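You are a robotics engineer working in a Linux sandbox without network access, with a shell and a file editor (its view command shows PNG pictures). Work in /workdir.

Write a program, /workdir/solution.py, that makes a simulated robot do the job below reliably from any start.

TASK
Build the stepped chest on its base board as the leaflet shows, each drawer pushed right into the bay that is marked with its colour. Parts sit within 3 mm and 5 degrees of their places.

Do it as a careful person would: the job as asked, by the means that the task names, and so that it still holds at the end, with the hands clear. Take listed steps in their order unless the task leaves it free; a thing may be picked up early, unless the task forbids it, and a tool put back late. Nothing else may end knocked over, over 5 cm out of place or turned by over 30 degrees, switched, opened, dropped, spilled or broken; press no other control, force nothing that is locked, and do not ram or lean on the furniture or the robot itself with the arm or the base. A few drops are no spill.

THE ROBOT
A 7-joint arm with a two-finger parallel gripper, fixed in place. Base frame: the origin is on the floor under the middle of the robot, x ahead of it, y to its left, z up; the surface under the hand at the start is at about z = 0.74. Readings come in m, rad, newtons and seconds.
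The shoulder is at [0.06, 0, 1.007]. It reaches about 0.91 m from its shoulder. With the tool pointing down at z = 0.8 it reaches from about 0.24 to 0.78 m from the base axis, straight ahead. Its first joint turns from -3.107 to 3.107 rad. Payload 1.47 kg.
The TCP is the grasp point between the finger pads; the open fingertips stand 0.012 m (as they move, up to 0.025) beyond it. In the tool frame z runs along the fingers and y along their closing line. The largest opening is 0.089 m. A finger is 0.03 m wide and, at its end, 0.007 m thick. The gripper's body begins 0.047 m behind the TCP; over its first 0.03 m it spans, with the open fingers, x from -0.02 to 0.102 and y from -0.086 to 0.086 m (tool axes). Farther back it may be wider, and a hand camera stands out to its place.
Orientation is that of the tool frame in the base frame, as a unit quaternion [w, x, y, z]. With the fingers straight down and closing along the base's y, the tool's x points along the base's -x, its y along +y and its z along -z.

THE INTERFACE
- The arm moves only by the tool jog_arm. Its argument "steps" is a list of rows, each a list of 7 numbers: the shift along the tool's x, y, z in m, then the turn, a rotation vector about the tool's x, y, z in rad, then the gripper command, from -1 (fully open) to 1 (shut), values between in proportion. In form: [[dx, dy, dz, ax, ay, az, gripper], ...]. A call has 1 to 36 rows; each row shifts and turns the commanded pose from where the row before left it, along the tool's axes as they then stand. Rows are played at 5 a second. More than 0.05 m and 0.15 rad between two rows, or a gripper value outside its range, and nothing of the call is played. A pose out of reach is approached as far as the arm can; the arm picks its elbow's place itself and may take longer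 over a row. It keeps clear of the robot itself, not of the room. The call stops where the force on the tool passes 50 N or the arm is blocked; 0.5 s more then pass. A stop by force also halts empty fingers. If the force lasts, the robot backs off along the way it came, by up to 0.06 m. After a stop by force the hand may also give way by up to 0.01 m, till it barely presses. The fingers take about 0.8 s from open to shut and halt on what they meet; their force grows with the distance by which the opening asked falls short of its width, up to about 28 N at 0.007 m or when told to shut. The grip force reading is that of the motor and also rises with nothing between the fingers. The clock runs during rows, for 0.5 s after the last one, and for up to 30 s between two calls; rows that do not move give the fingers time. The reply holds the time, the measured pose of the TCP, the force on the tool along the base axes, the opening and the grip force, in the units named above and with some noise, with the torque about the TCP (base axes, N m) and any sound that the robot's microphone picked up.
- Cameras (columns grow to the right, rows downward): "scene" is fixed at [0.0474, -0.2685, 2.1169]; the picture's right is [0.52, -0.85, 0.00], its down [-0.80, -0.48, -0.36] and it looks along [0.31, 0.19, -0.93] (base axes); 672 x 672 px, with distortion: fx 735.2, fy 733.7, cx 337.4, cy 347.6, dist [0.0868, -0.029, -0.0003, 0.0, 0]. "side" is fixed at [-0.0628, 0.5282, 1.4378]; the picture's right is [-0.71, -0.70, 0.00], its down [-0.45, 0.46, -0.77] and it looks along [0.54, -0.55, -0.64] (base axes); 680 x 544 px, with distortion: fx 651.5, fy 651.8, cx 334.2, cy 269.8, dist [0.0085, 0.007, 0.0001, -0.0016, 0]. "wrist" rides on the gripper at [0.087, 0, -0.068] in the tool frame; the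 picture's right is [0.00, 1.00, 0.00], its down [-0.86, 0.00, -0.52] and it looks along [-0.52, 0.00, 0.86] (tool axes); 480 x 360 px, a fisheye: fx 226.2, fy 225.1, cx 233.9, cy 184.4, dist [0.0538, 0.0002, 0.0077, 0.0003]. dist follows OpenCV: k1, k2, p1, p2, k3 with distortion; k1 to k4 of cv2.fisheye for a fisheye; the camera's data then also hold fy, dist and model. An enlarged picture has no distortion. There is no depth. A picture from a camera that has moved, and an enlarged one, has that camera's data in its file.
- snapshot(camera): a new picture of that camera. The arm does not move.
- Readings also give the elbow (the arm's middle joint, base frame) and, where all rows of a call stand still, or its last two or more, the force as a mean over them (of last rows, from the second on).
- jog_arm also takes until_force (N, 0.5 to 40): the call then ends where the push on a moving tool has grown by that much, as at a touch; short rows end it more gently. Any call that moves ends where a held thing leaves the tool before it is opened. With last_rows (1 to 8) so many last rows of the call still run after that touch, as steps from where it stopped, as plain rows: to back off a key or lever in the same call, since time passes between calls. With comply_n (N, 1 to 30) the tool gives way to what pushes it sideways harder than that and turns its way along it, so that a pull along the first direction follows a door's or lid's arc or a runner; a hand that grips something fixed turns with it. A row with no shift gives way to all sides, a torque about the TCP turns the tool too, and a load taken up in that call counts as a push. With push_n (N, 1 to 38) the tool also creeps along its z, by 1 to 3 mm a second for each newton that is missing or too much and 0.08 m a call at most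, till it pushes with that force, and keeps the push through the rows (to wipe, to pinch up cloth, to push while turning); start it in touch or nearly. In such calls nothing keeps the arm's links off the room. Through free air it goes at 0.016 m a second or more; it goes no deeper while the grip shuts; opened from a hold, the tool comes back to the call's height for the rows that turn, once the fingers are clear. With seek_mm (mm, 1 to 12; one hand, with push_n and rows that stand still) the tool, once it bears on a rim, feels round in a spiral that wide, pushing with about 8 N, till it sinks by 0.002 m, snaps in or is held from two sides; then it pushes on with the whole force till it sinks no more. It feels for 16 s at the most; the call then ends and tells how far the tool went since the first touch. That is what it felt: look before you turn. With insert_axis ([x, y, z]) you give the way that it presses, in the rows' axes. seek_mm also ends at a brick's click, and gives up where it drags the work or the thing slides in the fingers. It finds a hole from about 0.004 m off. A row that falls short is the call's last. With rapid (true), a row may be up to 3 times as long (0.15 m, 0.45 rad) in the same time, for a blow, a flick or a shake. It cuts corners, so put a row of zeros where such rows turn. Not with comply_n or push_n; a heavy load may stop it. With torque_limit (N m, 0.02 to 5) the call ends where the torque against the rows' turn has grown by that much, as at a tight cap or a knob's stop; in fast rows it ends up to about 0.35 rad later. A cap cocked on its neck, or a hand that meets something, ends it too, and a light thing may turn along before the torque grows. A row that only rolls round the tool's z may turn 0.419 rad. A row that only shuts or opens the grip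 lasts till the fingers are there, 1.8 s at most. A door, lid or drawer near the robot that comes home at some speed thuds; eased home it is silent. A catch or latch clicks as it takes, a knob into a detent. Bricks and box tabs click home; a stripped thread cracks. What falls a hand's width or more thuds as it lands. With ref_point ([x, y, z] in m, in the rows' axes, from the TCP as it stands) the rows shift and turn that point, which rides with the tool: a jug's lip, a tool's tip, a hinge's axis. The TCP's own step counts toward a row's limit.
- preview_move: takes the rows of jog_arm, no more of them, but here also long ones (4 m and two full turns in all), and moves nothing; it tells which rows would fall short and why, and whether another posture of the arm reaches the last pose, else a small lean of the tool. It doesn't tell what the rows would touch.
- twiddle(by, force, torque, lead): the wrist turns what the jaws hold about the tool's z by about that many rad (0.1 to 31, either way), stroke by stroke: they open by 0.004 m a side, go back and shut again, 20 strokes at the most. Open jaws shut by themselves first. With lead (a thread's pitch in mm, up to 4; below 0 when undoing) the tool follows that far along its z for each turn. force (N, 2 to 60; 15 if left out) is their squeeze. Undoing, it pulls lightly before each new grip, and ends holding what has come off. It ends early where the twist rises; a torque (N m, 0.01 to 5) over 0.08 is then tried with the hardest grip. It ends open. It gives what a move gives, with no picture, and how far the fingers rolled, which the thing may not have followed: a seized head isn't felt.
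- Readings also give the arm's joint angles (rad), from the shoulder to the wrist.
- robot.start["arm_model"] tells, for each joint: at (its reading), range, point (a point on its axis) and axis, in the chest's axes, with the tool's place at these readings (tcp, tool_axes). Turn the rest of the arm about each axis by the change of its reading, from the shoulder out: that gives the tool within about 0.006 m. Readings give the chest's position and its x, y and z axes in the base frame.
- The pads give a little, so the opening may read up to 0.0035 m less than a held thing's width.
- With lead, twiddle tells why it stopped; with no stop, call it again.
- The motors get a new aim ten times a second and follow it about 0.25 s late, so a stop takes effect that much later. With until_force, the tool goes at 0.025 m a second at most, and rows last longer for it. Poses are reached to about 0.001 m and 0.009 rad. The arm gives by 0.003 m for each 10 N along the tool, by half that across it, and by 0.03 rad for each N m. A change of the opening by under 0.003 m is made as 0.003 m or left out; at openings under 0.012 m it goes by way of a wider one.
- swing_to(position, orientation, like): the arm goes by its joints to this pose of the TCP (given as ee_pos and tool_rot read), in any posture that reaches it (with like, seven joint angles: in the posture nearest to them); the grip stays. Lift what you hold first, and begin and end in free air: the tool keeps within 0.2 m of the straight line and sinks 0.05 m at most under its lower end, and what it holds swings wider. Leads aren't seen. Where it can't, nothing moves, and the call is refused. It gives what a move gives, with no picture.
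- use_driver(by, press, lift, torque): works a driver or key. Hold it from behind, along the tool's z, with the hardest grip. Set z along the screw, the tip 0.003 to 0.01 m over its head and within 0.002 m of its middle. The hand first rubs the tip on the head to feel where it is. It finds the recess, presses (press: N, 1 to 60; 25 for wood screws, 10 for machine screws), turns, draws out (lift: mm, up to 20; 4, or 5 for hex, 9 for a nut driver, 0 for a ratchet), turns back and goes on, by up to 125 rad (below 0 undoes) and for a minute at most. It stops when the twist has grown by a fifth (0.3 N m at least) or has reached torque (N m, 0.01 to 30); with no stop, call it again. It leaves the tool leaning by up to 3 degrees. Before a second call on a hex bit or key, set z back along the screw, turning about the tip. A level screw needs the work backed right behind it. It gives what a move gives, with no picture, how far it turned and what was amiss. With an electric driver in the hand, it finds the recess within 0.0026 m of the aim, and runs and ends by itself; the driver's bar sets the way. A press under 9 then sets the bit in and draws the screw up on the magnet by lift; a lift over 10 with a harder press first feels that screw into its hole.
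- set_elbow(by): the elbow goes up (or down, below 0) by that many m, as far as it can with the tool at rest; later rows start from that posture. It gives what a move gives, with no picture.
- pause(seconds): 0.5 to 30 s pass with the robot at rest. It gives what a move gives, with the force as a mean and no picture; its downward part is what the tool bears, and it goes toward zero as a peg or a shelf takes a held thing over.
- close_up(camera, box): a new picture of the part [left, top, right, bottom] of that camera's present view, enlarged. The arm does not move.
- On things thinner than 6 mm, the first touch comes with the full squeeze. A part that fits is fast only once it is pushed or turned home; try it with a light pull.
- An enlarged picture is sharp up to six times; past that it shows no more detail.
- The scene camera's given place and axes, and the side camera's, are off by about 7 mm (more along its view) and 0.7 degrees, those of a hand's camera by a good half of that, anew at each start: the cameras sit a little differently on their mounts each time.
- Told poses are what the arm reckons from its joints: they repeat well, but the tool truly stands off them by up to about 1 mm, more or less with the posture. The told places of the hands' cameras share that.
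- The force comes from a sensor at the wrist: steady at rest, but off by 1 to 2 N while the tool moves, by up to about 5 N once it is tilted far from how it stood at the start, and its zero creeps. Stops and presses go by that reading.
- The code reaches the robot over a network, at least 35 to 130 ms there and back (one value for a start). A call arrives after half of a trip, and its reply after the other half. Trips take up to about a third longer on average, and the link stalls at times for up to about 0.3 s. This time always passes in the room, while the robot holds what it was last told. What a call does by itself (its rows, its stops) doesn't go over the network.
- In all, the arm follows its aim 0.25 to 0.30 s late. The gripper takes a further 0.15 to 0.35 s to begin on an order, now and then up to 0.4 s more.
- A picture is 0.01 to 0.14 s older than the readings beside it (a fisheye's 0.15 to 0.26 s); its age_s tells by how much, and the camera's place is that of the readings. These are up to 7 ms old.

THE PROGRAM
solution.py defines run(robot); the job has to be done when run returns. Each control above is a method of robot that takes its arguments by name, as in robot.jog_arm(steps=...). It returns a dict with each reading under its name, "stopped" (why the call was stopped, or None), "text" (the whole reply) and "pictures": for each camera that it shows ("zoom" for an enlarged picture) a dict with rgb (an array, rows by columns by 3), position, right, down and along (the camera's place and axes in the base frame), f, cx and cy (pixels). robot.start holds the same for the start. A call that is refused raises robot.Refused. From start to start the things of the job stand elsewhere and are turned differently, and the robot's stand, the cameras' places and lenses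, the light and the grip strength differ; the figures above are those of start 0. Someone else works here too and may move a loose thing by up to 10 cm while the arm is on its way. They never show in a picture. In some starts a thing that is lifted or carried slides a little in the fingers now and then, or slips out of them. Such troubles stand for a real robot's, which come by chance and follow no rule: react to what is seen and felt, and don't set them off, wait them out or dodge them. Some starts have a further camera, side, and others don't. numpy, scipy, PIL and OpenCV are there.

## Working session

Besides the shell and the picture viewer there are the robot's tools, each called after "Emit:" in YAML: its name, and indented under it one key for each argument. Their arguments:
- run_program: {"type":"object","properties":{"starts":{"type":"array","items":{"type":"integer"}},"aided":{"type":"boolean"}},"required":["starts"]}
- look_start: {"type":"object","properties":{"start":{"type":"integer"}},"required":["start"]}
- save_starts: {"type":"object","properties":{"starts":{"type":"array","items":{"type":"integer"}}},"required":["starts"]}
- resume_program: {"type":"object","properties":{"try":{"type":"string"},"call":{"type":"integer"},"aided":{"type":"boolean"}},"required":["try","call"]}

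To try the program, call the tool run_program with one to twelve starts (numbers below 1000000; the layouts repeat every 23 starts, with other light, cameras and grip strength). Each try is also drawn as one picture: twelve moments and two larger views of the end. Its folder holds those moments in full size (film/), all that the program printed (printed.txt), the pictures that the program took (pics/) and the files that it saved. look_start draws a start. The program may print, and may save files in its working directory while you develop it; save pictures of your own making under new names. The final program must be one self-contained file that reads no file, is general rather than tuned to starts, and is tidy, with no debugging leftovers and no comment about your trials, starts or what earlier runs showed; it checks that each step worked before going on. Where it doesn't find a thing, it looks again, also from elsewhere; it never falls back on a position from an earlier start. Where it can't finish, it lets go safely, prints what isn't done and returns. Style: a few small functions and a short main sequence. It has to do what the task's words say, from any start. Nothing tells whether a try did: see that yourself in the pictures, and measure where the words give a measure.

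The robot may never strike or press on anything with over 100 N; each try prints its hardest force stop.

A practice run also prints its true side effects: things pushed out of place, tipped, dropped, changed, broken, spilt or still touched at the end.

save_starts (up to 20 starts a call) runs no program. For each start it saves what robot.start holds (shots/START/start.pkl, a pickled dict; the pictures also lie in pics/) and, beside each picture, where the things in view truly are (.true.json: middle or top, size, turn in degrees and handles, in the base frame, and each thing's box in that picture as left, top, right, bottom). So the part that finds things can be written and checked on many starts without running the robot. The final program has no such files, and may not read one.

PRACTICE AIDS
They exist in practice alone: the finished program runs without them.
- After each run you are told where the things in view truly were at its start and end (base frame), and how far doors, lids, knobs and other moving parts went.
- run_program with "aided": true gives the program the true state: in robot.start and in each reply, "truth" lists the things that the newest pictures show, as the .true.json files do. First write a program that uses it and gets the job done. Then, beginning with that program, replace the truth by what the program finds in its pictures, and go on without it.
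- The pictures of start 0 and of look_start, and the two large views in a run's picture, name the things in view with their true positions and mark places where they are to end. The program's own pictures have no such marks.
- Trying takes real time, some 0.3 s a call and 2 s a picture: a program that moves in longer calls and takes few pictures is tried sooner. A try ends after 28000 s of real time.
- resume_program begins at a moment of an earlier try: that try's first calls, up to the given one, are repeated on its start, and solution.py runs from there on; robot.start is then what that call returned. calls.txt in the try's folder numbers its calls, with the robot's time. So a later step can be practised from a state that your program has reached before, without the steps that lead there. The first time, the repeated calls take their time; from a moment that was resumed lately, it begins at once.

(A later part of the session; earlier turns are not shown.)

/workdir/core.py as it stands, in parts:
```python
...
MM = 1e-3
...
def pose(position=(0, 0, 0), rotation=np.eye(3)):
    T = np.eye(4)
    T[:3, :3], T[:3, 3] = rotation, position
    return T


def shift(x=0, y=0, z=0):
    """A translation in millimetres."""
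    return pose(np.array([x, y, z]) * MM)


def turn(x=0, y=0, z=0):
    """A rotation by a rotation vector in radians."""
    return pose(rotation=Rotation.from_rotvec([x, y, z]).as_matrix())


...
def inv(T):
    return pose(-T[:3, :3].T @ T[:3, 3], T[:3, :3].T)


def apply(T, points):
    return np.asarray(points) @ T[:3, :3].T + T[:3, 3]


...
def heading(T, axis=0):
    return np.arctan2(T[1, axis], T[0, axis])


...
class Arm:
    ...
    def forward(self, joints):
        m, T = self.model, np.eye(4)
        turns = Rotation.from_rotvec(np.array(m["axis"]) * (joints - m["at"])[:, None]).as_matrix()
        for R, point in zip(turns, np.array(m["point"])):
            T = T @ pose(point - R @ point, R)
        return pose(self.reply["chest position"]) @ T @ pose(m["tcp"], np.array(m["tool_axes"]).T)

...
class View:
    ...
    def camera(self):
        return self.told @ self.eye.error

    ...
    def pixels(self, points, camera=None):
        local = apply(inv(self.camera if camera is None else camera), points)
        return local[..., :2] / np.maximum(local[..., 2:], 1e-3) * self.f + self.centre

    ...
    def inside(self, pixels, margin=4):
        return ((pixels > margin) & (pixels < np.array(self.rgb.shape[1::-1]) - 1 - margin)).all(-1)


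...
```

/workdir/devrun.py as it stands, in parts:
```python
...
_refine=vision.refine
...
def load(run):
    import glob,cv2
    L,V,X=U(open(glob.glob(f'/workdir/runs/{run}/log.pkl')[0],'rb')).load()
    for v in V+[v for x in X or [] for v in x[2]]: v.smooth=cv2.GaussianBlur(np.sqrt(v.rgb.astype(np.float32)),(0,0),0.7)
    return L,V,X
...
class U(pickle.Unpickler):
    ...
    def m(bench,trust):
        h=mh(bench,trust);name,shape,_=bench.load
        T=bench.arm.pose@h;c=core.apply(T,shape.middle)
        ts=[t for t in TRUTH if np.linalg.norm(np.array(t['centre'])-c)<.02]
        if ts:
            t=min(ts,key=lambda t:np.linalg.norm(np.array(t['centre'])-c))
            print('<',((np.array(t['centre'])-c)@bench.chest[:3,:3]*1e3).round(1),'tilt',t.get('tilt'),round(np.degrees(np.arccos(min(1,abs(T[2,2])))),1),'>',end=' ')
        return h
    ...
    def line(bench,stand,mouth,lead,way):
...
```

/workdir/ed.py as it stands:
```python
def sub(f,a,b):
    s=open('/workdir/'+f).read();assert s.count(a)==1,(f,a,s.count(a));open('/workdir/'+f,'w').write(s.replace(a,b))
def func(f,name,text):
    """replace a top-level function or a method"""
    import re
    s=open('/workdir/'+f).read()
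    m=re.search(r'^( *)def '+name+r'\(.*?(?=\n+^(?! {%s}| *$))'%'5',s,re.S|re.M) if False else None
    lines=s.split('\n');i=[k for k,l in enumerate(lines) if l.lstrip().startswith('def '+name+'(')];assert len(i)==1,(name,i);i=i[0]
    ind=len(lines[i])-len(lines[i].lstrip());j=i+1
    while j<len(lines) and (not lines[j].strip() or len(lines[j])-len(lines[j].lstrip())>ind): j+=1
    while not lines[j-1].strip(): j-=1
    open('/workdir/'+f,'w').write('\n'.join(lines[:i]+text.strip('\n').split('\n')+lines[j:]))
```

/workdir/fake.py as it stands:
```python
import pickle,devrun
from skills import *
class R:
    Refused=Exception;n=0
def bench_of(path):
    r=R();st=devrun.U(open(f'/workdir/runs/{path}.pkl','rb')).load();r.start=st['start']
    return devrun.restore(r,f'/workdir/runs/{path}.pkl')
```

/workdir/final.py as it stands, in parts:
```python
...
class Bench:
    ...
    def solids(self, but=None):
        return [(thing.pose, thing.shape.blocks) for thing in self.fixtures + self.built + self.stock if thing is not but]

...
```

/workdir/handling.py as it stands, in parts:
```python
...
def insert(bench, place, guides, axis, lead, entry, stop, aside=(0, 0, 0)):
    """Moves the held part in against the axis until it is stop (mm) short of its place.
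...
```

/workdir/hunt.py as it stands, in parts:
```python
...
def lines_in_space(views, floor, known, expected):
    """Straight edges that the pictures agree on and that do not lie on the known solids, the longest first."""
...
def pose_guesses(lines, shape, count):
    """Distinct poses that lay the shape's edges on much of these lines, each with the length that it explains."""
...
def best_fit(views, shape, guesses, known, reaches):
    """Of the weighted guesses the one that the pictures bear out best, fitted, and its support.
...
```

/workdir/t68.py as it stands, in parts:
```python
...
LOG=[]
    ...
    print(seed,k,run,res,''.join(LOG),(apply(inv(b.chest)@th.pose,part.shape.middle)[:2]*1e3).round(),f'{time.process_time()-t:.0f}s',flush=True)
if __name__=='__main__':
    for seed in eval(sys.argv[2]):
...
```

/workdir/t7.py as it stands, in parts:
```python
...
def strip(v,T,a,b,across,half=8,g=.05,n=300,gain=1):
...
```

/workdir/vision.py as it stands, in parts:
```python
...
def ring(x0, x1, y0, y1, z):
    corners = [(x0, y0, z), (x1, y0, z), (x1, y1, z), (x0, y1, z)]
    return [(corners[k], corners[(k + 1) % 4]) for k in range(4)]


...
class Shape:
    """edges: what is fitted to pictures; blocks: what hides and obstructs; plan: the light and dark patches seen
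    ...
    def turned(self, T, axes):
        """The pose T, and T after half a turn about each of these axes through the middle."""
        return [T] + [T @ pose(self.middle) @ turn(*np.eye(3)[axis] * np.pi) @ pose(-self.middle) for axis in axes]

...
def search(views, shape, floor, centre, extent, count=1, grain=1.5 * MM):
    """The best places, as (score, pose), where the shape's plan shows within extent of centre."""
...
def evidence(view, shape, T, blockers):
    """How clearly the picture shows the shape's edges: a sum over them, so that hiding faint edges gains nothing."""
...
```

View /workdir/runs/057_start41/film.png

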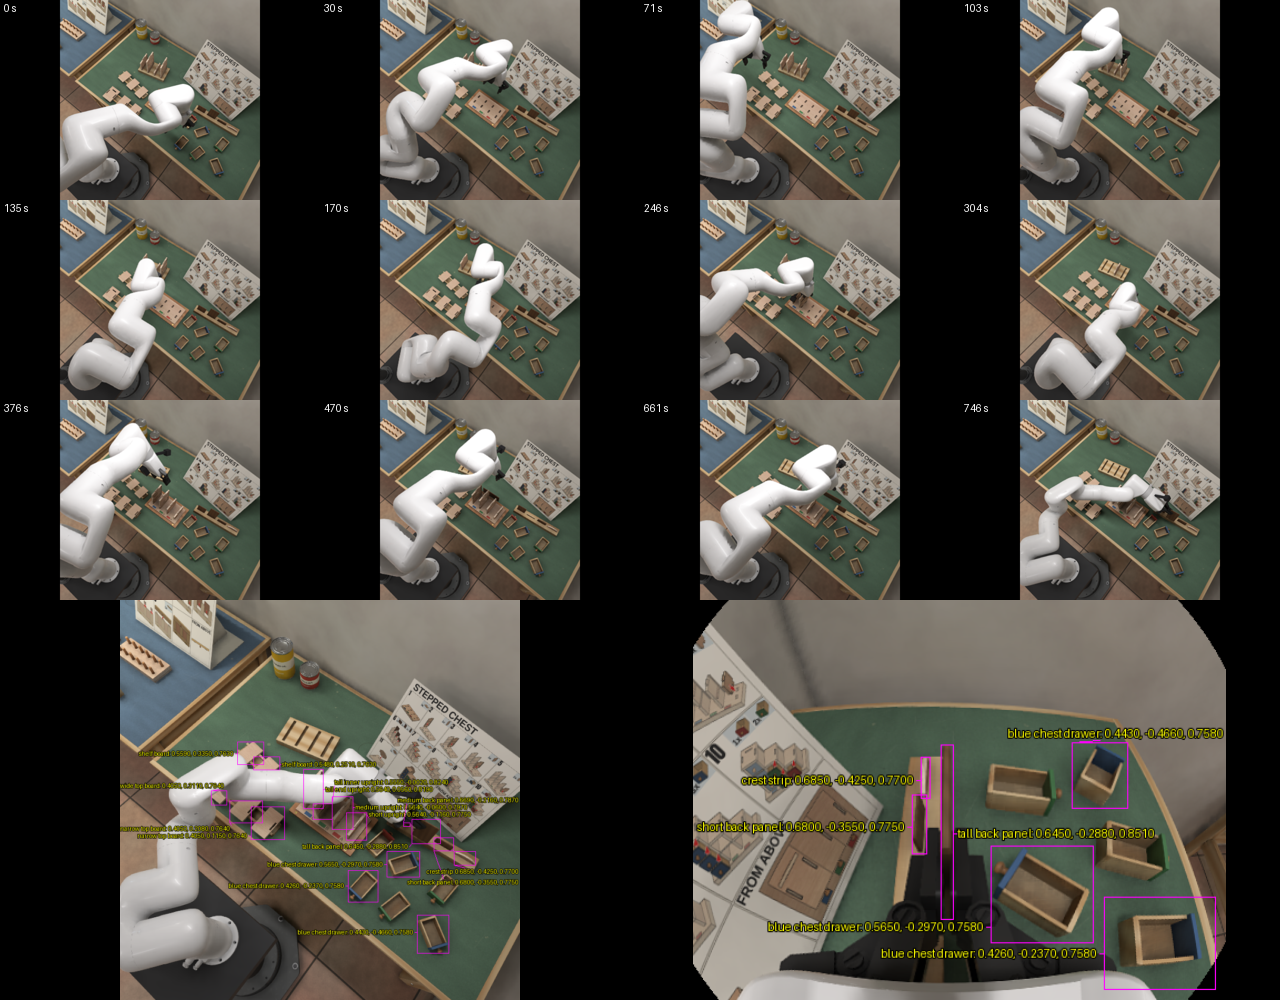

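View /workdir/runs/057_start43/film.png

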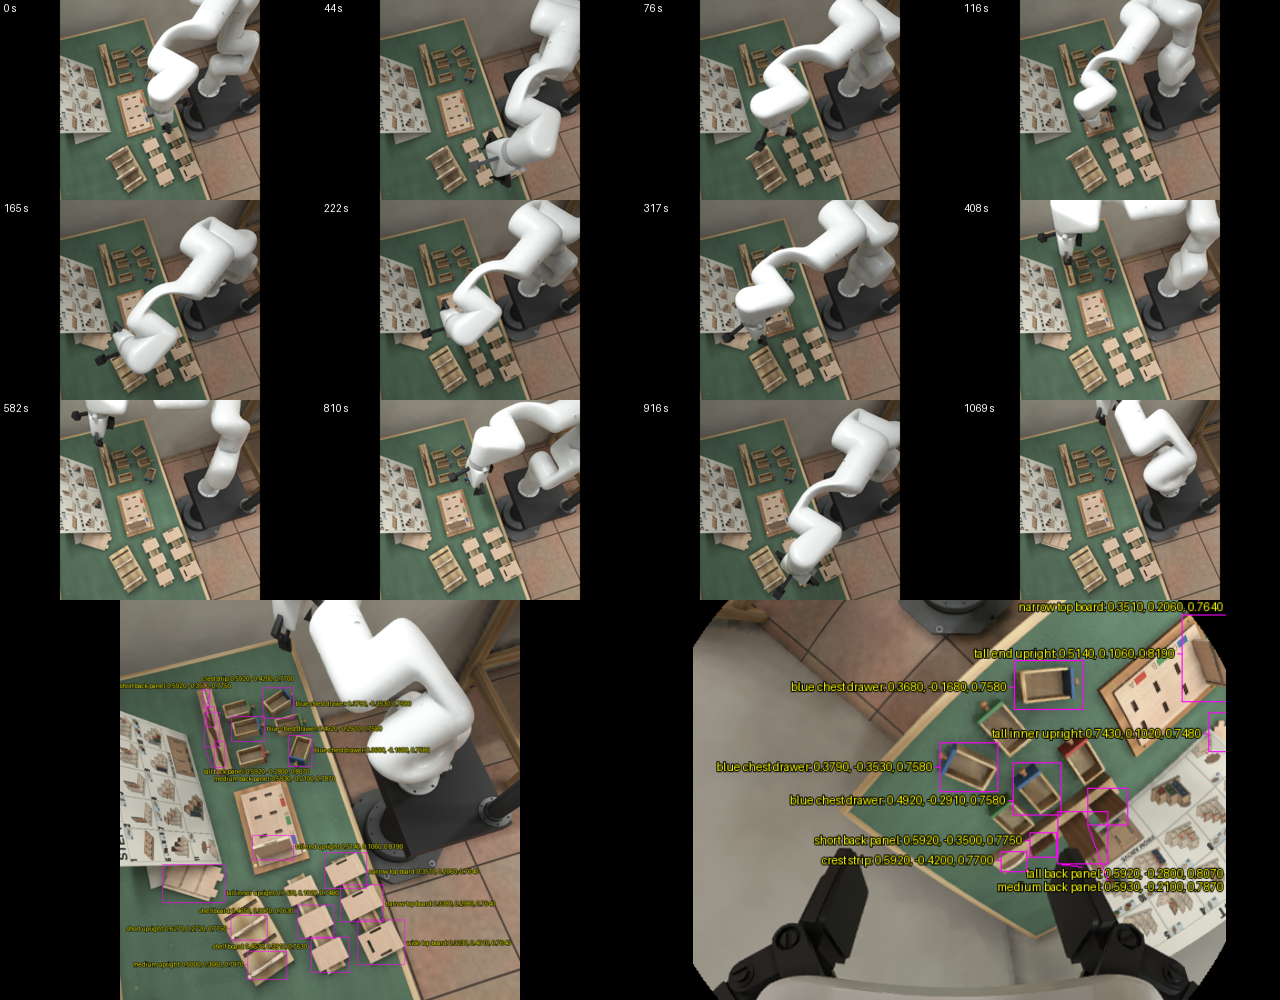

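```bash
cd /workdir && cat hunt.py; sed -n 125,150p vision.py
```

```text
from scipy.ndimage import distance_transform_edt
from vision import *


# ---------------------------------------------------------------- finding a part that lies anyhow

def direction_map(view, segments, thickness):
    """A picture that holds each segment's direction along it."""
    directions = np.zeros(view.rgb.shape[:2] + (2,), np.float32)
    for a, b in np.clip(segments, -3000, 3000):
        cv2.line(directions, np.int32(a * 16), np.int32(b * 16), unit(b - a).tolist(), thickness, shift=4)
    return directions


def share_along(view, directions, segments):
    """How much of each segment runs along those of the map."""
    spots = np.rint(np.linspace(segments[:, 0], segments[:, 1], 7, axis=1)[:, 1:-1]).astype(int)
    shown = view.inside(spots)
    along = directions[spots[..., 1] * shown, spots[..., 0] * shown] * unit(segments[:, 1:] - segments[:, :1])
    return (abs(along.sum(-1)) > 0.995).mean(1)


def straight_edges(view, expected):
    """Base-frame rays through the ends of the picture's straight edges, other than the expected ones; a map of all."""
    detector = cv2.createLineSegmentDetector(quant=1.2)
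    found = [detector.detect(np.uint8(view.smooth[..., channel] * 16))[0] for channel in (0, 1)]
    ends = np.concatenate([np.zeros((0, 1, 4))] + [lines for lines in found if lines is not None]).reshape(-1, 2, 2)
    ends = ends[np.linalg.norm(ends[:, 0] - ends[:, 1], axis=1) > 10]
    new = ends[share_along(view, direction_map(view, view.pixels(expected), 3), ends) < 0.7]
    rays = np.dstack([(new - view.centre) / view.f, np.ones(new.shape[:2])]) @ view.camera[:3, :3].T
    return rays, direction_map(view, ends, 2)


def depth_in(points, solids):
    """How deep (mm) each point lies in the solids; below 0 outside them."""
    middles, axes, halves = boxes(solids)
    local = np.einsum("bij,...bj->...bi", axes, points[..., None, :] - middles)
    return (halves - abs(local)).min(-1).max(-1) / MM


def lines_in_space(views, floor, known, expected):
    """Straight edges that the pictures agree on and that do not lie on the known solids, the longest first."""
    edges, found = [(view, *straight_edges(view, expected)) for view in views], []
    for view, own, _ in edges:
        others = [entry for entry in edges if entry[0] is not view]
        normals = [unit(np.cross(rays[:, 0], rays[:, 1])) for _, rays, _ in others]
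        offsets = [normal @ (other.camera - view.camera)[:3, 3] for normal, (other, _, _) in zip(normals, others)]
        depths = (np.concatenate(offsets) / (own @ np.concatenate(normals).T + 1e-12)).swapaxes(1, 2)
        heights = view.camera[2, 3] + own[:, None, :, 2] * depths - floor
        segment, partner = np.nonzero(((heights > -4 * MM) & (heights < 200 * MM)).all(-1))
        lines = view.camera[:3, 3] + own[segment] * depths[segment, partner, :, None]
        scores = sum(share_along(other, directions, other.pixels(lines)) for other, _, directions in others)
        for k in np.unique(segment[scores > 0.6 * len(others)]):
            mine = np.nonzero(segment == k)[0]
            best = mine[scores[mine] > scores[mine].max() - 0.1]
            found.append(lines[best[np.argsort(lines[best, :, 2].sum(1))[len(best) // 2]]])
    lines = np.reshape(sorted(found, key=lambda line: -np.linalg.norm(line[1] - line[0])), (-1, 2, 3))
    inner = np.linspace(lines[:, 0], lines[:, 1], 5, axis=1)[:, 1:-1]
    kept, covered = [], depth_in(inner, known).min(1) > -2
    for k, (a, b) in enumerate(lines):
        if not covered[k]:
            kept.append(k)
            foot = a + np.clip((inner - a) @ (b - a) / ((b - a) @ (b - a)), 0, 1)[..., None] * (b - a)
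            covered |= np.linalg.norm(inner - foot, axis=-1).max(1) < 2.5 * MM
    return lines[kept]


def corners_of(lines):
    """For each two lines that meet at right angles: a frame along them, and how far each runs both ways (m)."""
    way = unit(lines[:, 1] - lines[:, 0])
    i, j = np.nonzero(abs(way @ way.T) < 0.15)
    z = unit(np.cross(way[i], way[j]))
    axes = np.stack([way[i], np.cross(z, way[i]), z], -1)
    first, second = (lines[i] - lines[i, :1]) @ axes, (lines[j] - lines[i, :1]) @ axes
    origin = second.mean(1) * [1, 0, 0.5]
    frames = np.tile(np.eye(4), (len(i), 1, 1))
    frames[:, :3, :3], frames[:, :3, 3] = axes, lines[i, 0] + (axes @ origin[..., None])[..., 0]
    runs = np.c_[first[..., 0] - origin[:, :1], second[..., 1]] * [-1, 1, -1, 1]
    meet = (runs.min(1) > -20 * MM) & (abs(origin[:, 2]) < 2.5 * MM)
    return frames[meet], runs[meet]


def frames_along(lines):
    """For each line a frame at its middle with x along it, and its length."""
    run = lines[:, 1] - lines[:, 0]
    x, y = unit(run), unit(np.cross(run, [0.36, 0.48, 0.8]))
    frames = np.tile(np.eye(4), (len(lines), 1, 1))
    frames[:, :3] = np.stack([x, y, np.cross(x, y), lines.mean(1)], -1)
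    return frames, np.linalg.norm(run, axis=1)


def matching_poses(lines, edges):
    """Poses that lay a corner of the edges on a corner of the lines, or an edge on a line as long as itself."""
    both_ways = np.concatenate([edges, edges[:, ::-1]])
    (seen, seen_runs), (own, runs) = corners_of(lines), corners_of(both_ways)
    i, j = np.nonzero((seen_runs[:, None] < runs + 5 * MM).all(-1))
    poses = [seen[i] @ np.linalg.inv(own[j])]
    (seen, seen_lengths), (own, lengths) = frames_along(lines), frames_along(both_ways)
    i, j = np.nonzero((abs(seen_lengths[:, None] - lengths) < 5 * MM) & (lengths > 25 * MM))
    return np.concatenate(poses + [seen[i] @ turn(roll) @ np.linalg.inv(own[j]) for roll in np.arange(0, 2 * np.pi, 0.2)])


def pose_guesses(lines, shape, count):
    """Distinct poses that lay the shape's edges on much of these lines, each with the length that it explains."""
    edges = shape.edges[np.linalg.norm(shape.edges[:, 1] - shape.edges[:, 0], axis=1) > 6 * MM]
    poses, size, low = matching_poses(lines, edges), np.ptp(shape.corners, axis=0), shape.corners.min(0) - 6 * MM
    free = np.ones(np.int32(size / MM + 13), bool)
    free[tuple(np.int32((np.linspace(edges[:, 0], edges[:, 1], 200) - low) / MM).reshape(-1, 3).T)] = False
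    nearness = np.maximum(0, 1 - distance_transform_edt(free) / 4)
    points, lengths = np.linspace(lines[:, 0], lines[:, 1], 5)[1:-1].reshape(-1, 3), frames_along(lines)[1]
    scores = np.zeros(len(poses) + 1)
    for some in np.array_split(np.arange(len(poses)), len(poses) // 1000 + 1):
        local = (points - poses[some, None, :3, 3]) @ poses[some, :3, :3]
        cells = np.clip(np.int32((local - low) / MM), 0, np.array(free.shape) - 1)
        scores[some] = lengths @ nearness[tuple(cells.T)].reshape(3, len(lines), len(some)).min(0)
    axes, guesses = poses[:, :3, :3], []
    outlines = np.c_[poses[:, :3] @ [*shape.middle, 1], (axes * size @ axes.swapaxes(1, 2)).reshape(-1, 9) / 2]
    while len(guesses) < count and scores.max() > 0:
        k = scores.argmax()
        guesses.append((scores[k], poses[k]))
        scores[:-1][abs(outlines - outlines[k]).max(1) < 6 * MM] = 0
    return guesses


def best_fit(views, shape, guesses, known, reaches):
    """Of the weighted guesses the one that the pictures bear out best, fitted, and its support.
    It counts against a pose that it floats or sinks into something."""
    best, obstacles = (0, None, 0), boxes(known)
    for weight, T in guesses:
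        T, support = refine(views, shape, T, (4, 4, 4, 80, 80, 80), reaches, known, shape.middle)
        floating, sunk = gap(boxes([(T, shape.blocks)]), obstacles), -gap(boxes([(T, shape.core)]), obstacles)
        support -= max(0, floating - 3) / 25 + max(0, sunk - 0.5) / 12
        DEBUG.append((weight, support, (floating, sunk), T))  # DEBUG
        if weight * support > best[0]:
            best = weight * support, T, support
    return best[1:]
DEBUG=[]  # DEBUG


def look_around(arm, eye, point, extent):
    """Pictures of the space within extent (mm) of a point, from above and from four sides."""
    slants = [(turn(aside, ahead) @ hand(0, -0.3), 0.3) for aside, ahead in ((0, 0.1), (0.45, 0.1), (0, 0.5), (-0.45, 0.1))]
    views = []
    for attitude, angle in slants + [(hand(np.pi), 0.5)]:
        T = eye.viewpoint(point, 0.38, turn(z=np.arctan2(point[1], point[0])) @ attitude, angle)
        with suppress(Trouble):
            arm.travel(pose([*arm.overhead(T)[:2, 3], 1.07], T[:3, :3]))
            views.append(eye.look(point + box_corners(np.outer(extent, (-1, 1))) * MM, 0))
    return views
    blocks = [(-23.3, 23.3, 0, 5.8, 0, 36.9), (-23.3, 23.3, 0, 75, 0, 31), (-21.3, 21.3, 0, 78.3, 2, 29.3),
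              (-6.5, 6.5, -14, 0, 12, 25)]
    return Shape(edges, blocks, [(-23.3, 23.3, 6, 78, 1), (-19.5, 19.5, 6, 72.8, -1)], 31,
                 handles=((1, X), (2, Y), (1, Z)))


def rails(half):
    ridges = [(-half, half, y, y + 8) for y in (-24, 16)]
    edges = ring(*ridges[0], 20) + ring(*ridges[1], 20) + ring(-half, half, -24, 24, 0)
    blocks = [(*ridge, 0, 20) for ridge in ridges] + [(-half, half, -24, 24, 0, 10)]
    return Shape(edges, blocks, [(-half, half, -24, 24, 1)], 20, twins=(Z,))


def rack(half_length, half_depth, height, walls):
    outline = (-half_length, half_length, -half_depth, half_depth)
    edges = ring(*outline, height) + ring(*outline, 0)
    return Shape(edges, [(*wall, 0, height) for wall in walls], [(*outline, 1)], height, twins=(Z,))


BASE = base_board()
UPRIGHTS = {"tall end upright": upright(126, {1: (38, 82)}, False),
            "tall inner upright": upright(126, {-1: (38, 82), 1: (38,)}, True),
            "medium upright": upright(82, {-1: (38,), 1: ()}, True), "short upright": upright(38, {-1: ()}, False)}
PANELS = {"tall back panel": back_panel(125.7, 3.7), "medium back panel": back_panel(81.7, 5.7),
          "short back panel": back_panel(37.7, 15.7)}
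CREST = crest_strip()
```

```bash
cd /workdir && cut -c1-700 runs/056_start39/dbg.txt | sed -n 3,22p; sed -n 150,175p vision.py
```

```text
tall end  0.93 c11h0 held 0.93 held 0.96 left 13.1 [ 0. -0. -0.] held 0.95 held 0.89 ok 0.96 0.7  cp1@83 v20
tall inne 0.88 c12h0 
!! tall inner upright: DROPPED @95 w0.0 [-53.  87. 168.] hunt1 0.93 exam 0.90 0.69 0.51 0.52 0.90 0.90 [-51.  91.  67.] [-0.0, -0.0, 1.0] tall inne 0.87 c7h0 held 0.88 held 0.90 ok 0.86 1.2  cp2@149 v31
medium up 0.86 c20h40 
!! medium upright: DROPPED @162 w0.0 [-129.  131.  163.] gone short upright exam 0.38 0.35 0.34 0.32 0.32 0.37 [-129.  161.   21.] [0.09, 0.02, 1.0] hunt2 0.91 exam 0.90 0.39 0.38 0.57 0.90 0.90 [-106.  162.   34.] [-0.84, -0.01, -0.54] hunt2 0.48 exam 0.87 0.51 0.74 0.90 0.64 0.81 [-130.  161.   24.] [-0.07, -0.02, 1.0] 
  restage w20 lean 0.40 0.97 to [  60. -170.  -12.] [-1.  0.  0.] @225 medium up 0.88 c28h20 held 0.93 held 0.93 exam 0.92 0.27 0.39 0.76 0.92 0.92 [  60. -169.  -11.] [-1.0, -0.0, -0.09] 
  restage w30 lean 1.00 0.66 to [26. -0. 39.] [0. 0. 1.] @261 medium up 0.89 c14h40 held 0.89 held 0.83 exam 0.93 0.72 0.50 0.55 0.93 0.93 [26. -0. 39.] [0.0, 0.0, 1.0] medium up 0.94 
!! medium upright: the fingers met something @305 w21.1 [30.  0. 95.] hunt3 0.86 exam 0.95 0.71 0.39 0.51 0.95 0.95 [26. -0. 39.] [0.0, 0.0, 1.0] 
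  restage w9 lean 0.20 0.20 to [31. -0. 39.] [0. 0. 1.] @338 medium up 0.86 
!! medium upright: the fingers met something @344 w20.3 [ 30. -36.  90.] hunt4 0.93 exam 0.90 0.69 0.45 0.52 0.90 0.90 [26. -0. 38.] [0.0, 0.0, 1.0] 
  restage w9 lean 0.01 0.01 to [31. -0. 39.] [0. 0. 1.] @377 medium up 0.87 c23h20 held 0.84 held 0.88 exam 0.88 0.69 0.52 0.51 0.66 0.88 [30.  1. 39.] [-0.0, -0.0, 1.0] medium up 0.89 c3h0 held 0.82 held 0.84 ok 0.91 1.4  cp3@452 v90
short upr 0.63 c22h0 held 0.73 SLID 0.88 g4.5 [-0.7  2.2 -6.7 19.7 11.6 -0.8] held 0.88 ok 0.86 1.8  cp4@477 v95
cpu 138
CREST = crest_strip()
NARROW_TOP = top_board(28.9, [(20, 25.9, -15.5, 15.5)], X)
WIDE_TOP = top_board(34.4, [(25.5, 31.4, -15.4, 15.4), (-31.4, -25.5, -15.4, 15.4), (-15.3, 15.3, 24.7, 31.3)], Y)
SHELF = shelf_board()
DRAWER = drawer_box()
UPRIGHT_RACK = rack(100, 54, 24, [(max(x - 19.5, -100), min(x + 19.5, 100), -54, 54) for x in range(-100, 101, 50)]
                    + [(-100, 100, -54, -46), (-100, 100, 46, 54)])
PANEL_RACK = rack(143, 22, 28, [(-143, 143, -22, -3), (-143, 143, 3, 22)]
                  + [(x - 3, x + 3, -3, 3) for x in range(-140, 141, 70)])
TOP_RAILS, SHELF_RAILS = rails(135), rails(125)
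TABLE = Shape([], [(-900, 900, -900, 900, -100, 0)])
UNDERLAY = Shape(ring(-125, 125, -83, 71, -7), [(-125, 125, -83, 71, -BASE_HEIGHT, -7)])
LEAFLET = Shape([], [(-216, 216, -8, 150, -60, 300)], [(-210, 210, 0, 120, 1)], twins=(Z,))


# ---------------------------------------------------------------- finding and fitting

def search(views, shape, floor, centre, extent, count=1, grain=1.5 * MM):
    """The best places, as (score, pose), where the shape's plan shows within extent of centre."""
    height = floor + (shape.rest + shape.plan_z) * MM
    corner = np.asarray(centre[:2]) - extent
    size = tuple(int(n) for n in 2 * np.asarray(extent) * np.ones(2) / grain)
    to_base = np.array([[grain, 0, corner[0]], [0, grain, corner[1]], [0, 0, height], [0, 0, 1]])
    field, weight = np.zeros(size[::-1] + (2,), np.float32), np.zeros(size[::-1], np.float32)
    for view in views:
        lens = np.array([[view.f, 0, view.centre[0]], [0, view.f, view.centre[1]], [0, 0, 1]])
```

```bash
cd /workdir && cat > t72.py <<'EOF'
from t68 import *
import devrun,cv2
b=bench_of('057_start43/cpx')
L,V,X_=devrun.load('057_start43')
lf=[f for f in b.fixtures if f.name=='leaflet'][0]
print((inv(b.chest)@lf.pose)[:3,3]*1e3,heading(lf.pose)-heading(b.chest))
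out=[]
for n in (3,):
    lack,pt,views,known=X_[n];print(apply(inv(b.chest),pt)*1e3)
    for v in views:
        im=v.rgb.copy()
        for a,c in ring(-210,210,0,0,0)+[((x,0,0),(x,0,297)) for x in(-210,210)]+[((x,150,0),(x,0,0)) for x in(-216,216)]:
            p=v.pixels(apply(lf.pose,np.array([a,c])*MM));cv2.line(im,*[tuple(np.clip(q,-3000,3000).astype(int).tolist()) for q in p],(255,0,0),1)
        out.append(cv2.resize(im,(500,int(500*im.shape[0]/im.shape[1]))))
H=max(o.shape[0] for o in out);out=[np.pad(o,((0,H-o.shape[0]),(0,0),(0,0))) for o in out];out+=[out[0]*0]*(6-len(out))
cv2.imwrite('/tmp/m.png',np.vstack([np.hstack(out[:3]),np.hstack(out[3:])])[...,::-1])
EOF
python3 t72.py
```

```text
[146. 158. -18.] 0.046650703332549615
[ 0. 50.  0.]
```

View /tmp/m.png

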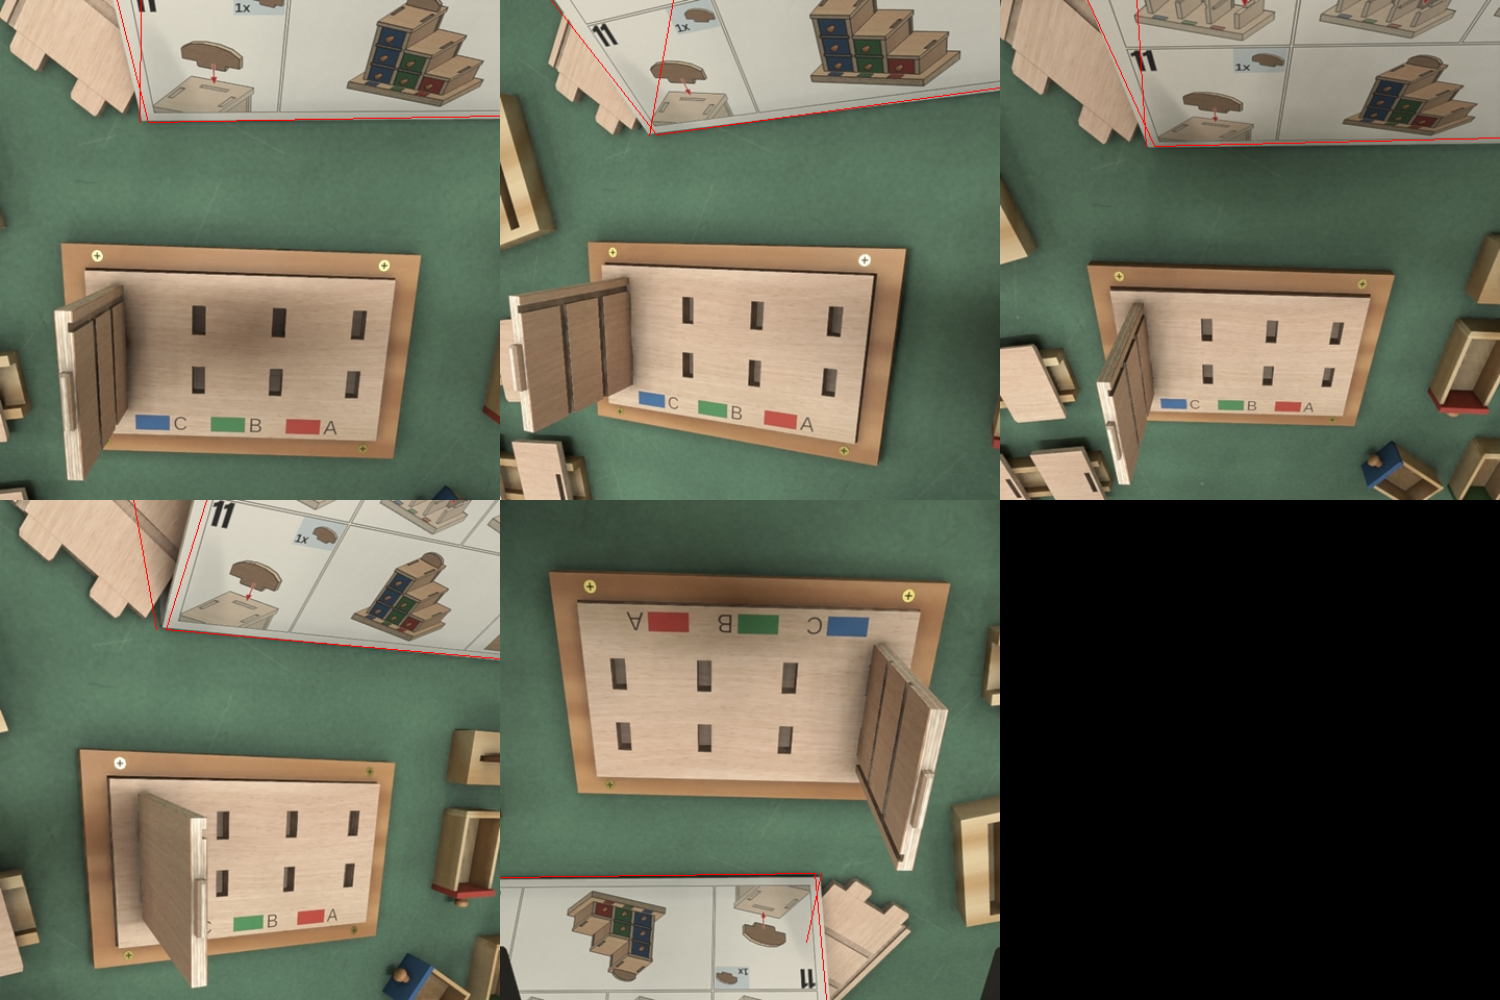

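```bash
cd /workdir && cat > t73.py <<'EOF'
from t68 import *
import devrun,cv2
b=bench_of('057_start43/cpx')
L,V,X_=devrun.load('057_start43')
lf=[f for f in b.fixtures if f.name=='leaflet'][0]
out=[]
c=[]
for n,(lack,pt,views,known) in enumerate(X_):
    for v in views:
        loc=apply(inv(lf.pose),v.camera[:3,3])*1e3
        px=v.pixels(apply(lf.pose,np.array([np.sign(loc[0])*200,40,40])*MM))
        if v.inside(px,60): c.append((abs(loc[0]),n,v))
c.sort(key=lambda e:-e[0])
for _,n,v in c[:12:2]:
        im=v.rgb.copy();out.append(cv2.resize(im,(450,450)))
cv2.imwrite('/tmp/m.png',np.vstack([np.hstack(out[:3]),np.hstack(out[3:])])[...,::-1])
EOF
python3 t73.py
```

```text
(no output)
```

View /tmp/m.png

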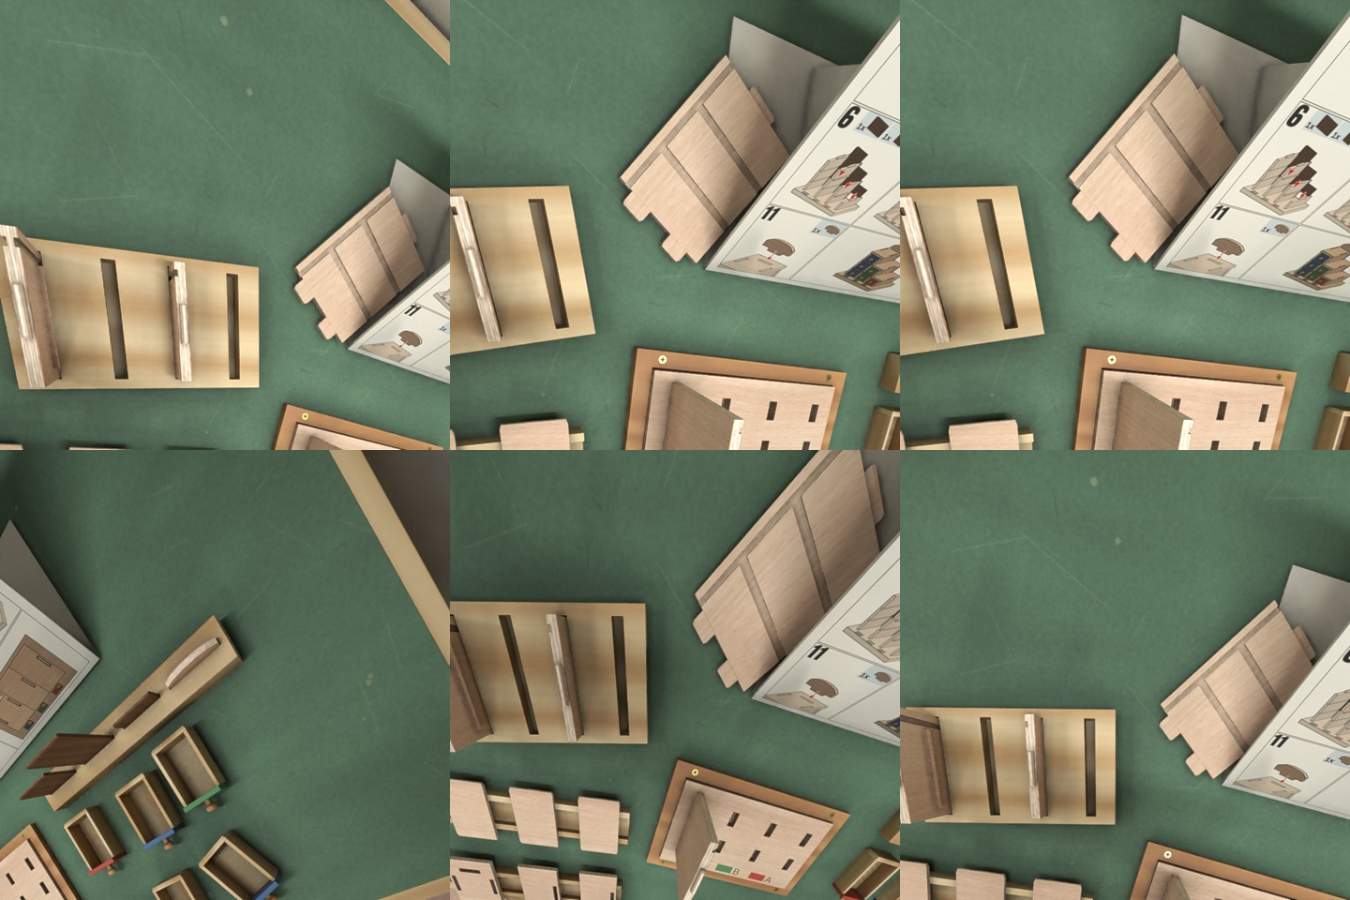

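```bash
cd /workdir && cat > e1.py <<'EOF'
from ed import *
sub('vision.py','LEAFLET = Shape([], [(-216, 216, -8, 150, -60, 300)], [(-210, 210, 0, 120, 1)], twins=(Z,))',
'LEAFLET = Shape([], [(-216, 216, -8, 10, 0, 300), (-140, 140, 0, 150, -60, 300)], [(-210, 210, 0, 120, 1)], twins=(Z,))')
EOF
python3 e1.py; cat > t74.py <<'EOF'
from t68 import *
import devrun,cv2
b=bench_of('057_start43/cpx')
L,V,X_=devrun.load('057_start43')
shape=PLAN[1].shape
for n in (1,2,3,4):
    lack,pt,views,known=X_[n]
    expected = np.concatenate([apply(T, s.edges) for _, s, T in known])
    lines = lines_in_space(views, b.floor, b.solids(), expected)
    guesses = [(length ** 0.3, T) for length, T in pose_guesses(lines, shape, 20)]
    T, support = best_fit(views, shape, guesses, b.solids(), (4, 2.5, 1.5, 1.2))
    print(n,apply(inv(b.chest),pt)*1e3,support,None if T is None else apply(T,shape.middle)*1e3)
    if support>.7: good=T
th=Thing('tall inner upright',shape,good);b.stock.insert(0,th);b.arm.robot.n=0
for _ in range(4):
    try: PLAN[1].fit(b,PLAN[1],b.chest@shift(*PLAN[1].place))
    except Done: print('ok');break
    except Trouble as e: print(e)
    except Lost as e: print(e);break
print(LOG)
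EOF
OMP_NUM_THREADS=1 python3 t74.py; grep -n "^def refine" -A42 vision.py; grep -n "^def evidence" -A22 vision.py
```

```text
1 [-83.7 127.5 188.2] 0.9396052186793895 [742.1 101.5 748.2]
2 [-83.7 127.5 188.2] 0.9427576015479328 [741.9 101.7 748.5]
3 [ 0. 50.  0.] 0.8667610375023919 [741.8 101.8 746.9]
4 [  0. 230.   0.] 0.9581409792513148 [741.6 101.7 748. ]

  restage w20 lean 0.02 0.07 to [ -20. -170.  -12.] [-1.  0.  0.] @0 
  restage w30 lean 1.00 0.57 to [-26.   0.  61.] [0. 0. 1.] @0 ok
['L', 'S']
258:def refine(views, shape, T, spread, reaches=(3, 2, 1.2, 0.7, 0.5, 0.5), blockers=(), pivot=(0, 0, 0)):
259-    """Fits the shape's edges to the pictures. spread: how far (mm, mrad) the pose may be off, about the pivot.
260-    Returns the pose and the share of its visible edges that the pictures bear out."""
261-    start, step, support = T @ pose(pivot), np.zeros(6), 0.0
262-    for reach in reaches:
263-        slopes, misses, strengths, counts = [], [], [], []
264-        for view in views:
265-            points, pixels, run, count = edge_points(view, shape, T, blockers)
266-            if len(points):
267-                to_camera = inv(view.camera) @ T
268-                scale = view.f / apply(to_camera, points)[:, 2] * MM
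269-                offset, strength, normal = nearest_edge(view, pixels, run, np.maximum(reach * scale, 1.5))
270-                push = np.c_[normal, -(normal * (pixels - view.centre)).sum(1) / view.f] @ to_camera[:3, :3]
271-                slopes.append(np.c_[push, np.cross(points - pivot, push)])
272-                misses.append(offset / scale)
273-                strengths.append(strength)
274-                counts.append(count)
275-        if sum(map(len, misses)) < 12:
276-            return T, 0.0
277-        J, miss, strength, count = map(np.concatenate, (slopes, misses, strengths, counts))
278-        change, stiffness = np.zeros(6), np.diag(1 / np.square(spread))
279-        worth = 1 / (0.25 ** 2 + count * 0.15 ** 2)
280-        for width in np.array([1, 0.5, 0.3, 0.3, 0.3]) * reach:
281-            left = miss - J @ change
282-            weight = worth * np.minimum(strength / 0.5, 1) ** 2 / (1 + (left / width) ** 2) ** 2
283-            change = np.linalg.solve((J.T * weight) @ J + stiffness, (J.T * weight) @ miss - stiffness @ step)
284-        step += change
285-        T = start @ step_pose(step * MM) @ inv(pose(pivot))
286-        support = float(np.average((strength > 0.15) & (abs(miss - J @ change) < 0.7 * reach), weights=worth))
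287-    return T, support
288-
289-
290-def evidence(view, shape, T, blockers):
291-    """How clearly the picture shows the shape's edges: a sum over them, so that hiding faint edges gains nothing."""
292-    _, pixels, run, count = edge_points(view, shape, T, blockers)
293-    if len(pixels) < 12:
294-        return -np.inf
295-    offset, strength, _ = nearest_edge(view, pixels, run, np.full(len(pixels), 2))
296-    return ((np.minimum(strength, 1) * np.exp(-(offset / 1.5) ** 2) - 0.3) / (0.5 + count)).sum()
297-
298-
299-def best_of(fits):
300-    return max(fits, key=lambda fit: fit[1])
290:def evidence(view, shape, T, blockers):
291-    """How clearly the picture shows the shape's edges: a sum over them, so that hiding faint edges gains nothing."""
292-    _, pixels, run, count = edge_points(view, shape, T, blockers)
293-    if len(pixels) < 12:
294-        return -np.inf
295-    offset, strength, _ = nearest_edge(view, pixels, run, np.full(len(pixels), 2))
296-    return ((np.minimum(strength, 1) * np.exp(-(offset / 1.5) ** 2) - 0.3) / (0.5 + count)).sum()
297-
298-
299-def best_of(fits):
300-    return max(fits, key=lambda fit: fit[1])
301-
302-
303-FREE = (20, 20, 20, 50, 50, 100)
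304-FLAT = (10, 10, 0.1, 0.5, 0.5, 100)
305-
306-
307-def find_base(arm, eye):
308-    """A first pose of the base board from high above, with the picture."""
309-    for y in (0, 0.25, -0.25):
310-        with suppress(Trouble):
311-            arm.travel(eye.viewpoint([0.52, y, 0.74], 0.47, hand(0, -0.42), 0.42))
312-        view = eye.look([[x, y + side, 0.74] for x in (0.3, 0.75) for side in (-0.27, 0, 0.27)], 0)
```

```bash
cd /workdir && cat > t75.py <<'EOF'
from fake import *
import devrun,glob,vision,sys
names={id(s):n for n,s in {**UPRIGHTS,'nt':NARROW_TOP,'wt':WIDE_TOP,'dr':DRAWER}.items()}
res={}
for run in sorted(glob.glob('runs/04[089]_*/log.pkl')+glob.glob('runs/05[5-7]_*/log.pkl')):
    run=run.split('/')[1]
    try: L,V,X_=devrun.load(run)
    except Exception as e: continue
    seen=set()
    for l in L:
        if l['who']=='<genexpr>' and len(l['ids'])==1 and 'blockers' in l['k'] and len(l['a'])==1 and id(l['shape']) in names and l['ids'][0] not in seen and max(l['a'][0])==20:
            seen.add(l['ids'][0]);v=V[l['ids'][0]];s=l['shape'];sp=l['a'][0];bl=l['k']['blockers']
            same=[m for m in L if m['ids']==l['ids']];m=max(same,key=lambda m:m['sup']);T,sup=m['T'],m['sup']
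            F,s2=devrun._refine([v],s,T@turn(z=np.pi) if s is not DRAWER else s.turned(T,(Z,))[1],sp,blockers=bl)
            res.setdefault(names[id(s)],[]).append((s2-sup,sup,run,evidence(v,s,F,bl)-evidence(v,s,T,bl)))
for n,r in res.items():
    r.sort(reverse=True);print(n,len(r),[(round(a,2),round(b,2),c[:3]+c[9:],round(float(d),1)) for a,b,c,d in r[:4]],'med',np.median([a[0] for a in r]).round(2),np.median([a[3] for a in r]).round(1),max(a[3] for a in r).round(1))
EOF
OMP_NUM_THREADS=1 python3 t75.py
```

```text
tall end upright 19 [(0.02, 0.68, '05642', -0.6), (0.01, 0.79, '05645', -1.0), (-0.0, 0.8, '04822', -2.0), (-0.03, 0.81, '04031', -1.6)] med -0.07 -2.0 -0.6
tall inner upright 25 [(-0.01, 0.76, '05645', -2.2), (-0.02, 0.74, '05545', -1.4), (-0.04, 0.75, '04057', -5.3), (-0.05, 0.75, '05743', -3.0)] med -0.12 -4.3 -1.4
medium upright 31 [(-0.01, 0.71, '05545', -2.1), (-0.03, 0.73, '04839', -1.4), (-0.04, 0.73, '05744', -0.8), (-0.05, 0.77, '04942', -1.9)] med -0.14 -3.6 -0.8
short upright 17 [(0.11, 0.63, '05639', 2.1), (0.07, 0.77, '04054', -0.2), (0.02, 0.75, '04942', 0.3), (-0.01, 0.8, '04048', -0.6)] med -0.05 -0.9 2.1
nt 17 [(-0.29, 1.0, '04048', -3.1), (-0.3, 0.95, '04048', -2.9), (-0.35, 0.97, '04048', -2.6), (-0.39, 1.0, '04048', -3.3)] med -0.39 -3.3 -2.6
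wt 9 [(-0.15, 0.93, '04048', -3.1), (-0.2, 1.0, '04031', -3.2), (-0.21, 1.0, '04031', -3.3), (-0.21, 1.0, '04031', -3.4)] med -0.22 -3.3 -3.1
dr 42 [(-0.23, 0.8, '04057', -3.8), (-0.32, 0.83, '04048', -3.6), (-0.34, 0.84, '04048', -3.7), (-0.36, 0.89, '04048', -5.2)] med -0.46 -4.7 -2.5
```

```bash
cd /workdir && cat > t76.py <<'EOF'
from fake import *
import re
b=bench_of('057_start41/cp4');arm=b.arm;m=arm.model
np.set_printoptions(precision=3)
def pts(q):
    T=pose(arm.reply['chest position']);out=[]
    turns = Rotation.from_rotvec(np.array(m["axis"]) * (np.array(q) - m["at"])[:, None]).as_matrix()
    for R, point in zip(turns, np.array(m["point"])):
        T = T @ pose(point - R @ point, R);out.append(apply(T,point))
    return np.array(out)
if __name__=='__main__':
    print(pts(m['at']),arm.robot.start['elbow'],arm.robot.start['ee_pos'])
    for l in open('runs/057_start41/trace.txt'):
        n=int(l.split()[0])
        if n in (280,284,287,290,293,296,299,302,305,307,309,312,380,385,390,393,397) or 282<n<290:
            g=re.search(r' q([-0-9. ]+) w',l)
            if g:
                q=[float(x) for x in g.group(1).split()];P=pts(q);print(n,l.split()[2][-20:],q[:4],'elbow',P[3],'wrist',P[5],l[l.index(' F'):][:40].strip())
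    print([ (t.pose[:3,3]).round(3) for t in b.built])
EOF
python3 t76.py
```

```text
[[ 0.06  -0.     1.007]
 [ 0.06  -0.     1.007]
 [ 0.026  0.037  1.296]
 [ 0.073  0.017  1.304]
 [ 0.389 -0.127  1.249]
 [ 0.389 -0.127  1.249]
 [ 0.458 -0.159  1.152]] [0.0728, 0.017, 1.3041] [0.4579, -0.1592, 1.0019]
280 grip/travel/dropping [0.25, 0.59, 0.0, 1.61] elbow [0.26  0.051 1.221] wrist [0.573 0.131 1.082] F[-0.2  0.   0. ]
283 take/restage/grip [0.25, 0.68, -0.0, 1.62] elbow [0.278 0.056 1.202] wrist [0.576 0.131 1.031] F[-0.2 -0.2  0. ]
284 age/grip/set_opening [0.25, 0.68, -0.0, 1.62] elbow [0.278 0.056 1.202] wrist [0.576 0.131 1.031] F[-0.1  0.  -0.3]
285 estage/grip/dropping [0.24, 0.63, 0.0, 1.61] elbow [0.269 0.051 1.213] wrist [0.576 0.126 1.061] F[-0.4 -0.2 -0.7]
287 nsert/carry/dropping [0.77, 0.53, -1.16, 2.16] elbow [0.213 0.081 1.249] wrist [ 0.457 -0.1    1.074] F[-0.3  0.1 -0.3]
288 nsert/carry/dropping [0.85, 1.29, -1.35, 1.83] elbow [0.286 0.18  1.077] wrist [ 0.549 -0.039  1.   ] F[ 0.   0.1 -0.5]
293 e_up/settle/dropping [0.73, 1.24, -1.28, 1.65] elbow [0.304 0.15  1.088] wrist [ 0.585 -0.044  1.01 ] F[0.1 1.  3.1]
299 down/insert/dropping [0.81, 1.18, -1.31, 1.8] elbow [0.287 0.165 1.106] wrist [ 0.555 -0.046  1.022] F[ 0.1 -0.3 -0.4]
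302 ine/line_up/dropping [0.77, 1.32, -1.31, 1.68] elbow [0.302 0.163 1.067] wrist [ 0.58  -0.036  0.989] F[-0.3  0.9  2.6]
305 ine/line_up/dropping [0.84, 1.3, -1.33, 1.83] elbow [0.289 0.179 1.073] wrist [ 0.549 -0.041  0.989] F[-0.1  0.2 -1. ]
307 ine/line_up/dropping [0.86, 1.6, -1.44, 1.75] elbow [0.29  0.188 0.992] wrist [ 0.563 -0.029  0.945] F[ 0.   0.2 -1. ] stopped in row 5: the
309 nsert/carry/dropping [0.12, 1.06, -0.72, 1.08] elbow [ 0.337 -0.002  1.116] wrist [ 0.654 -0.14   1.054] F[-0.5 -1.   6.6]
312 ine/line_up/dropping [0.11, 1.06, -0.72, 1.06] elbow [ 0.337 -0.004  1.116] wrist [ 0.655 -0.142  1.06 ] F[-1.   0.8 14.3]
393 down/insert/dropping [0.9, 1.65, -1.49, 1.79] elbow [0.282 0.196 0.98 ] wrist [ 0.556 -0.023  0.951] F[-0.1  0.2 -0.5]
397 nsert/carry/dropping [0.9, 1.65, -1.49, 1.79] elbow [0.282 0.196 0.98 ] wrist [ 0.556 -0.023  0.951] F[-0.2  0.3 -0.7] stopped in row 5: the
[array([0.566, 0.054, 0.758]), array([ 0.566, -0.003,  0.758]), array([ 0.566, -0.06 ,  0.758]), array([ 0.566, -0.117,  0.758])]
```

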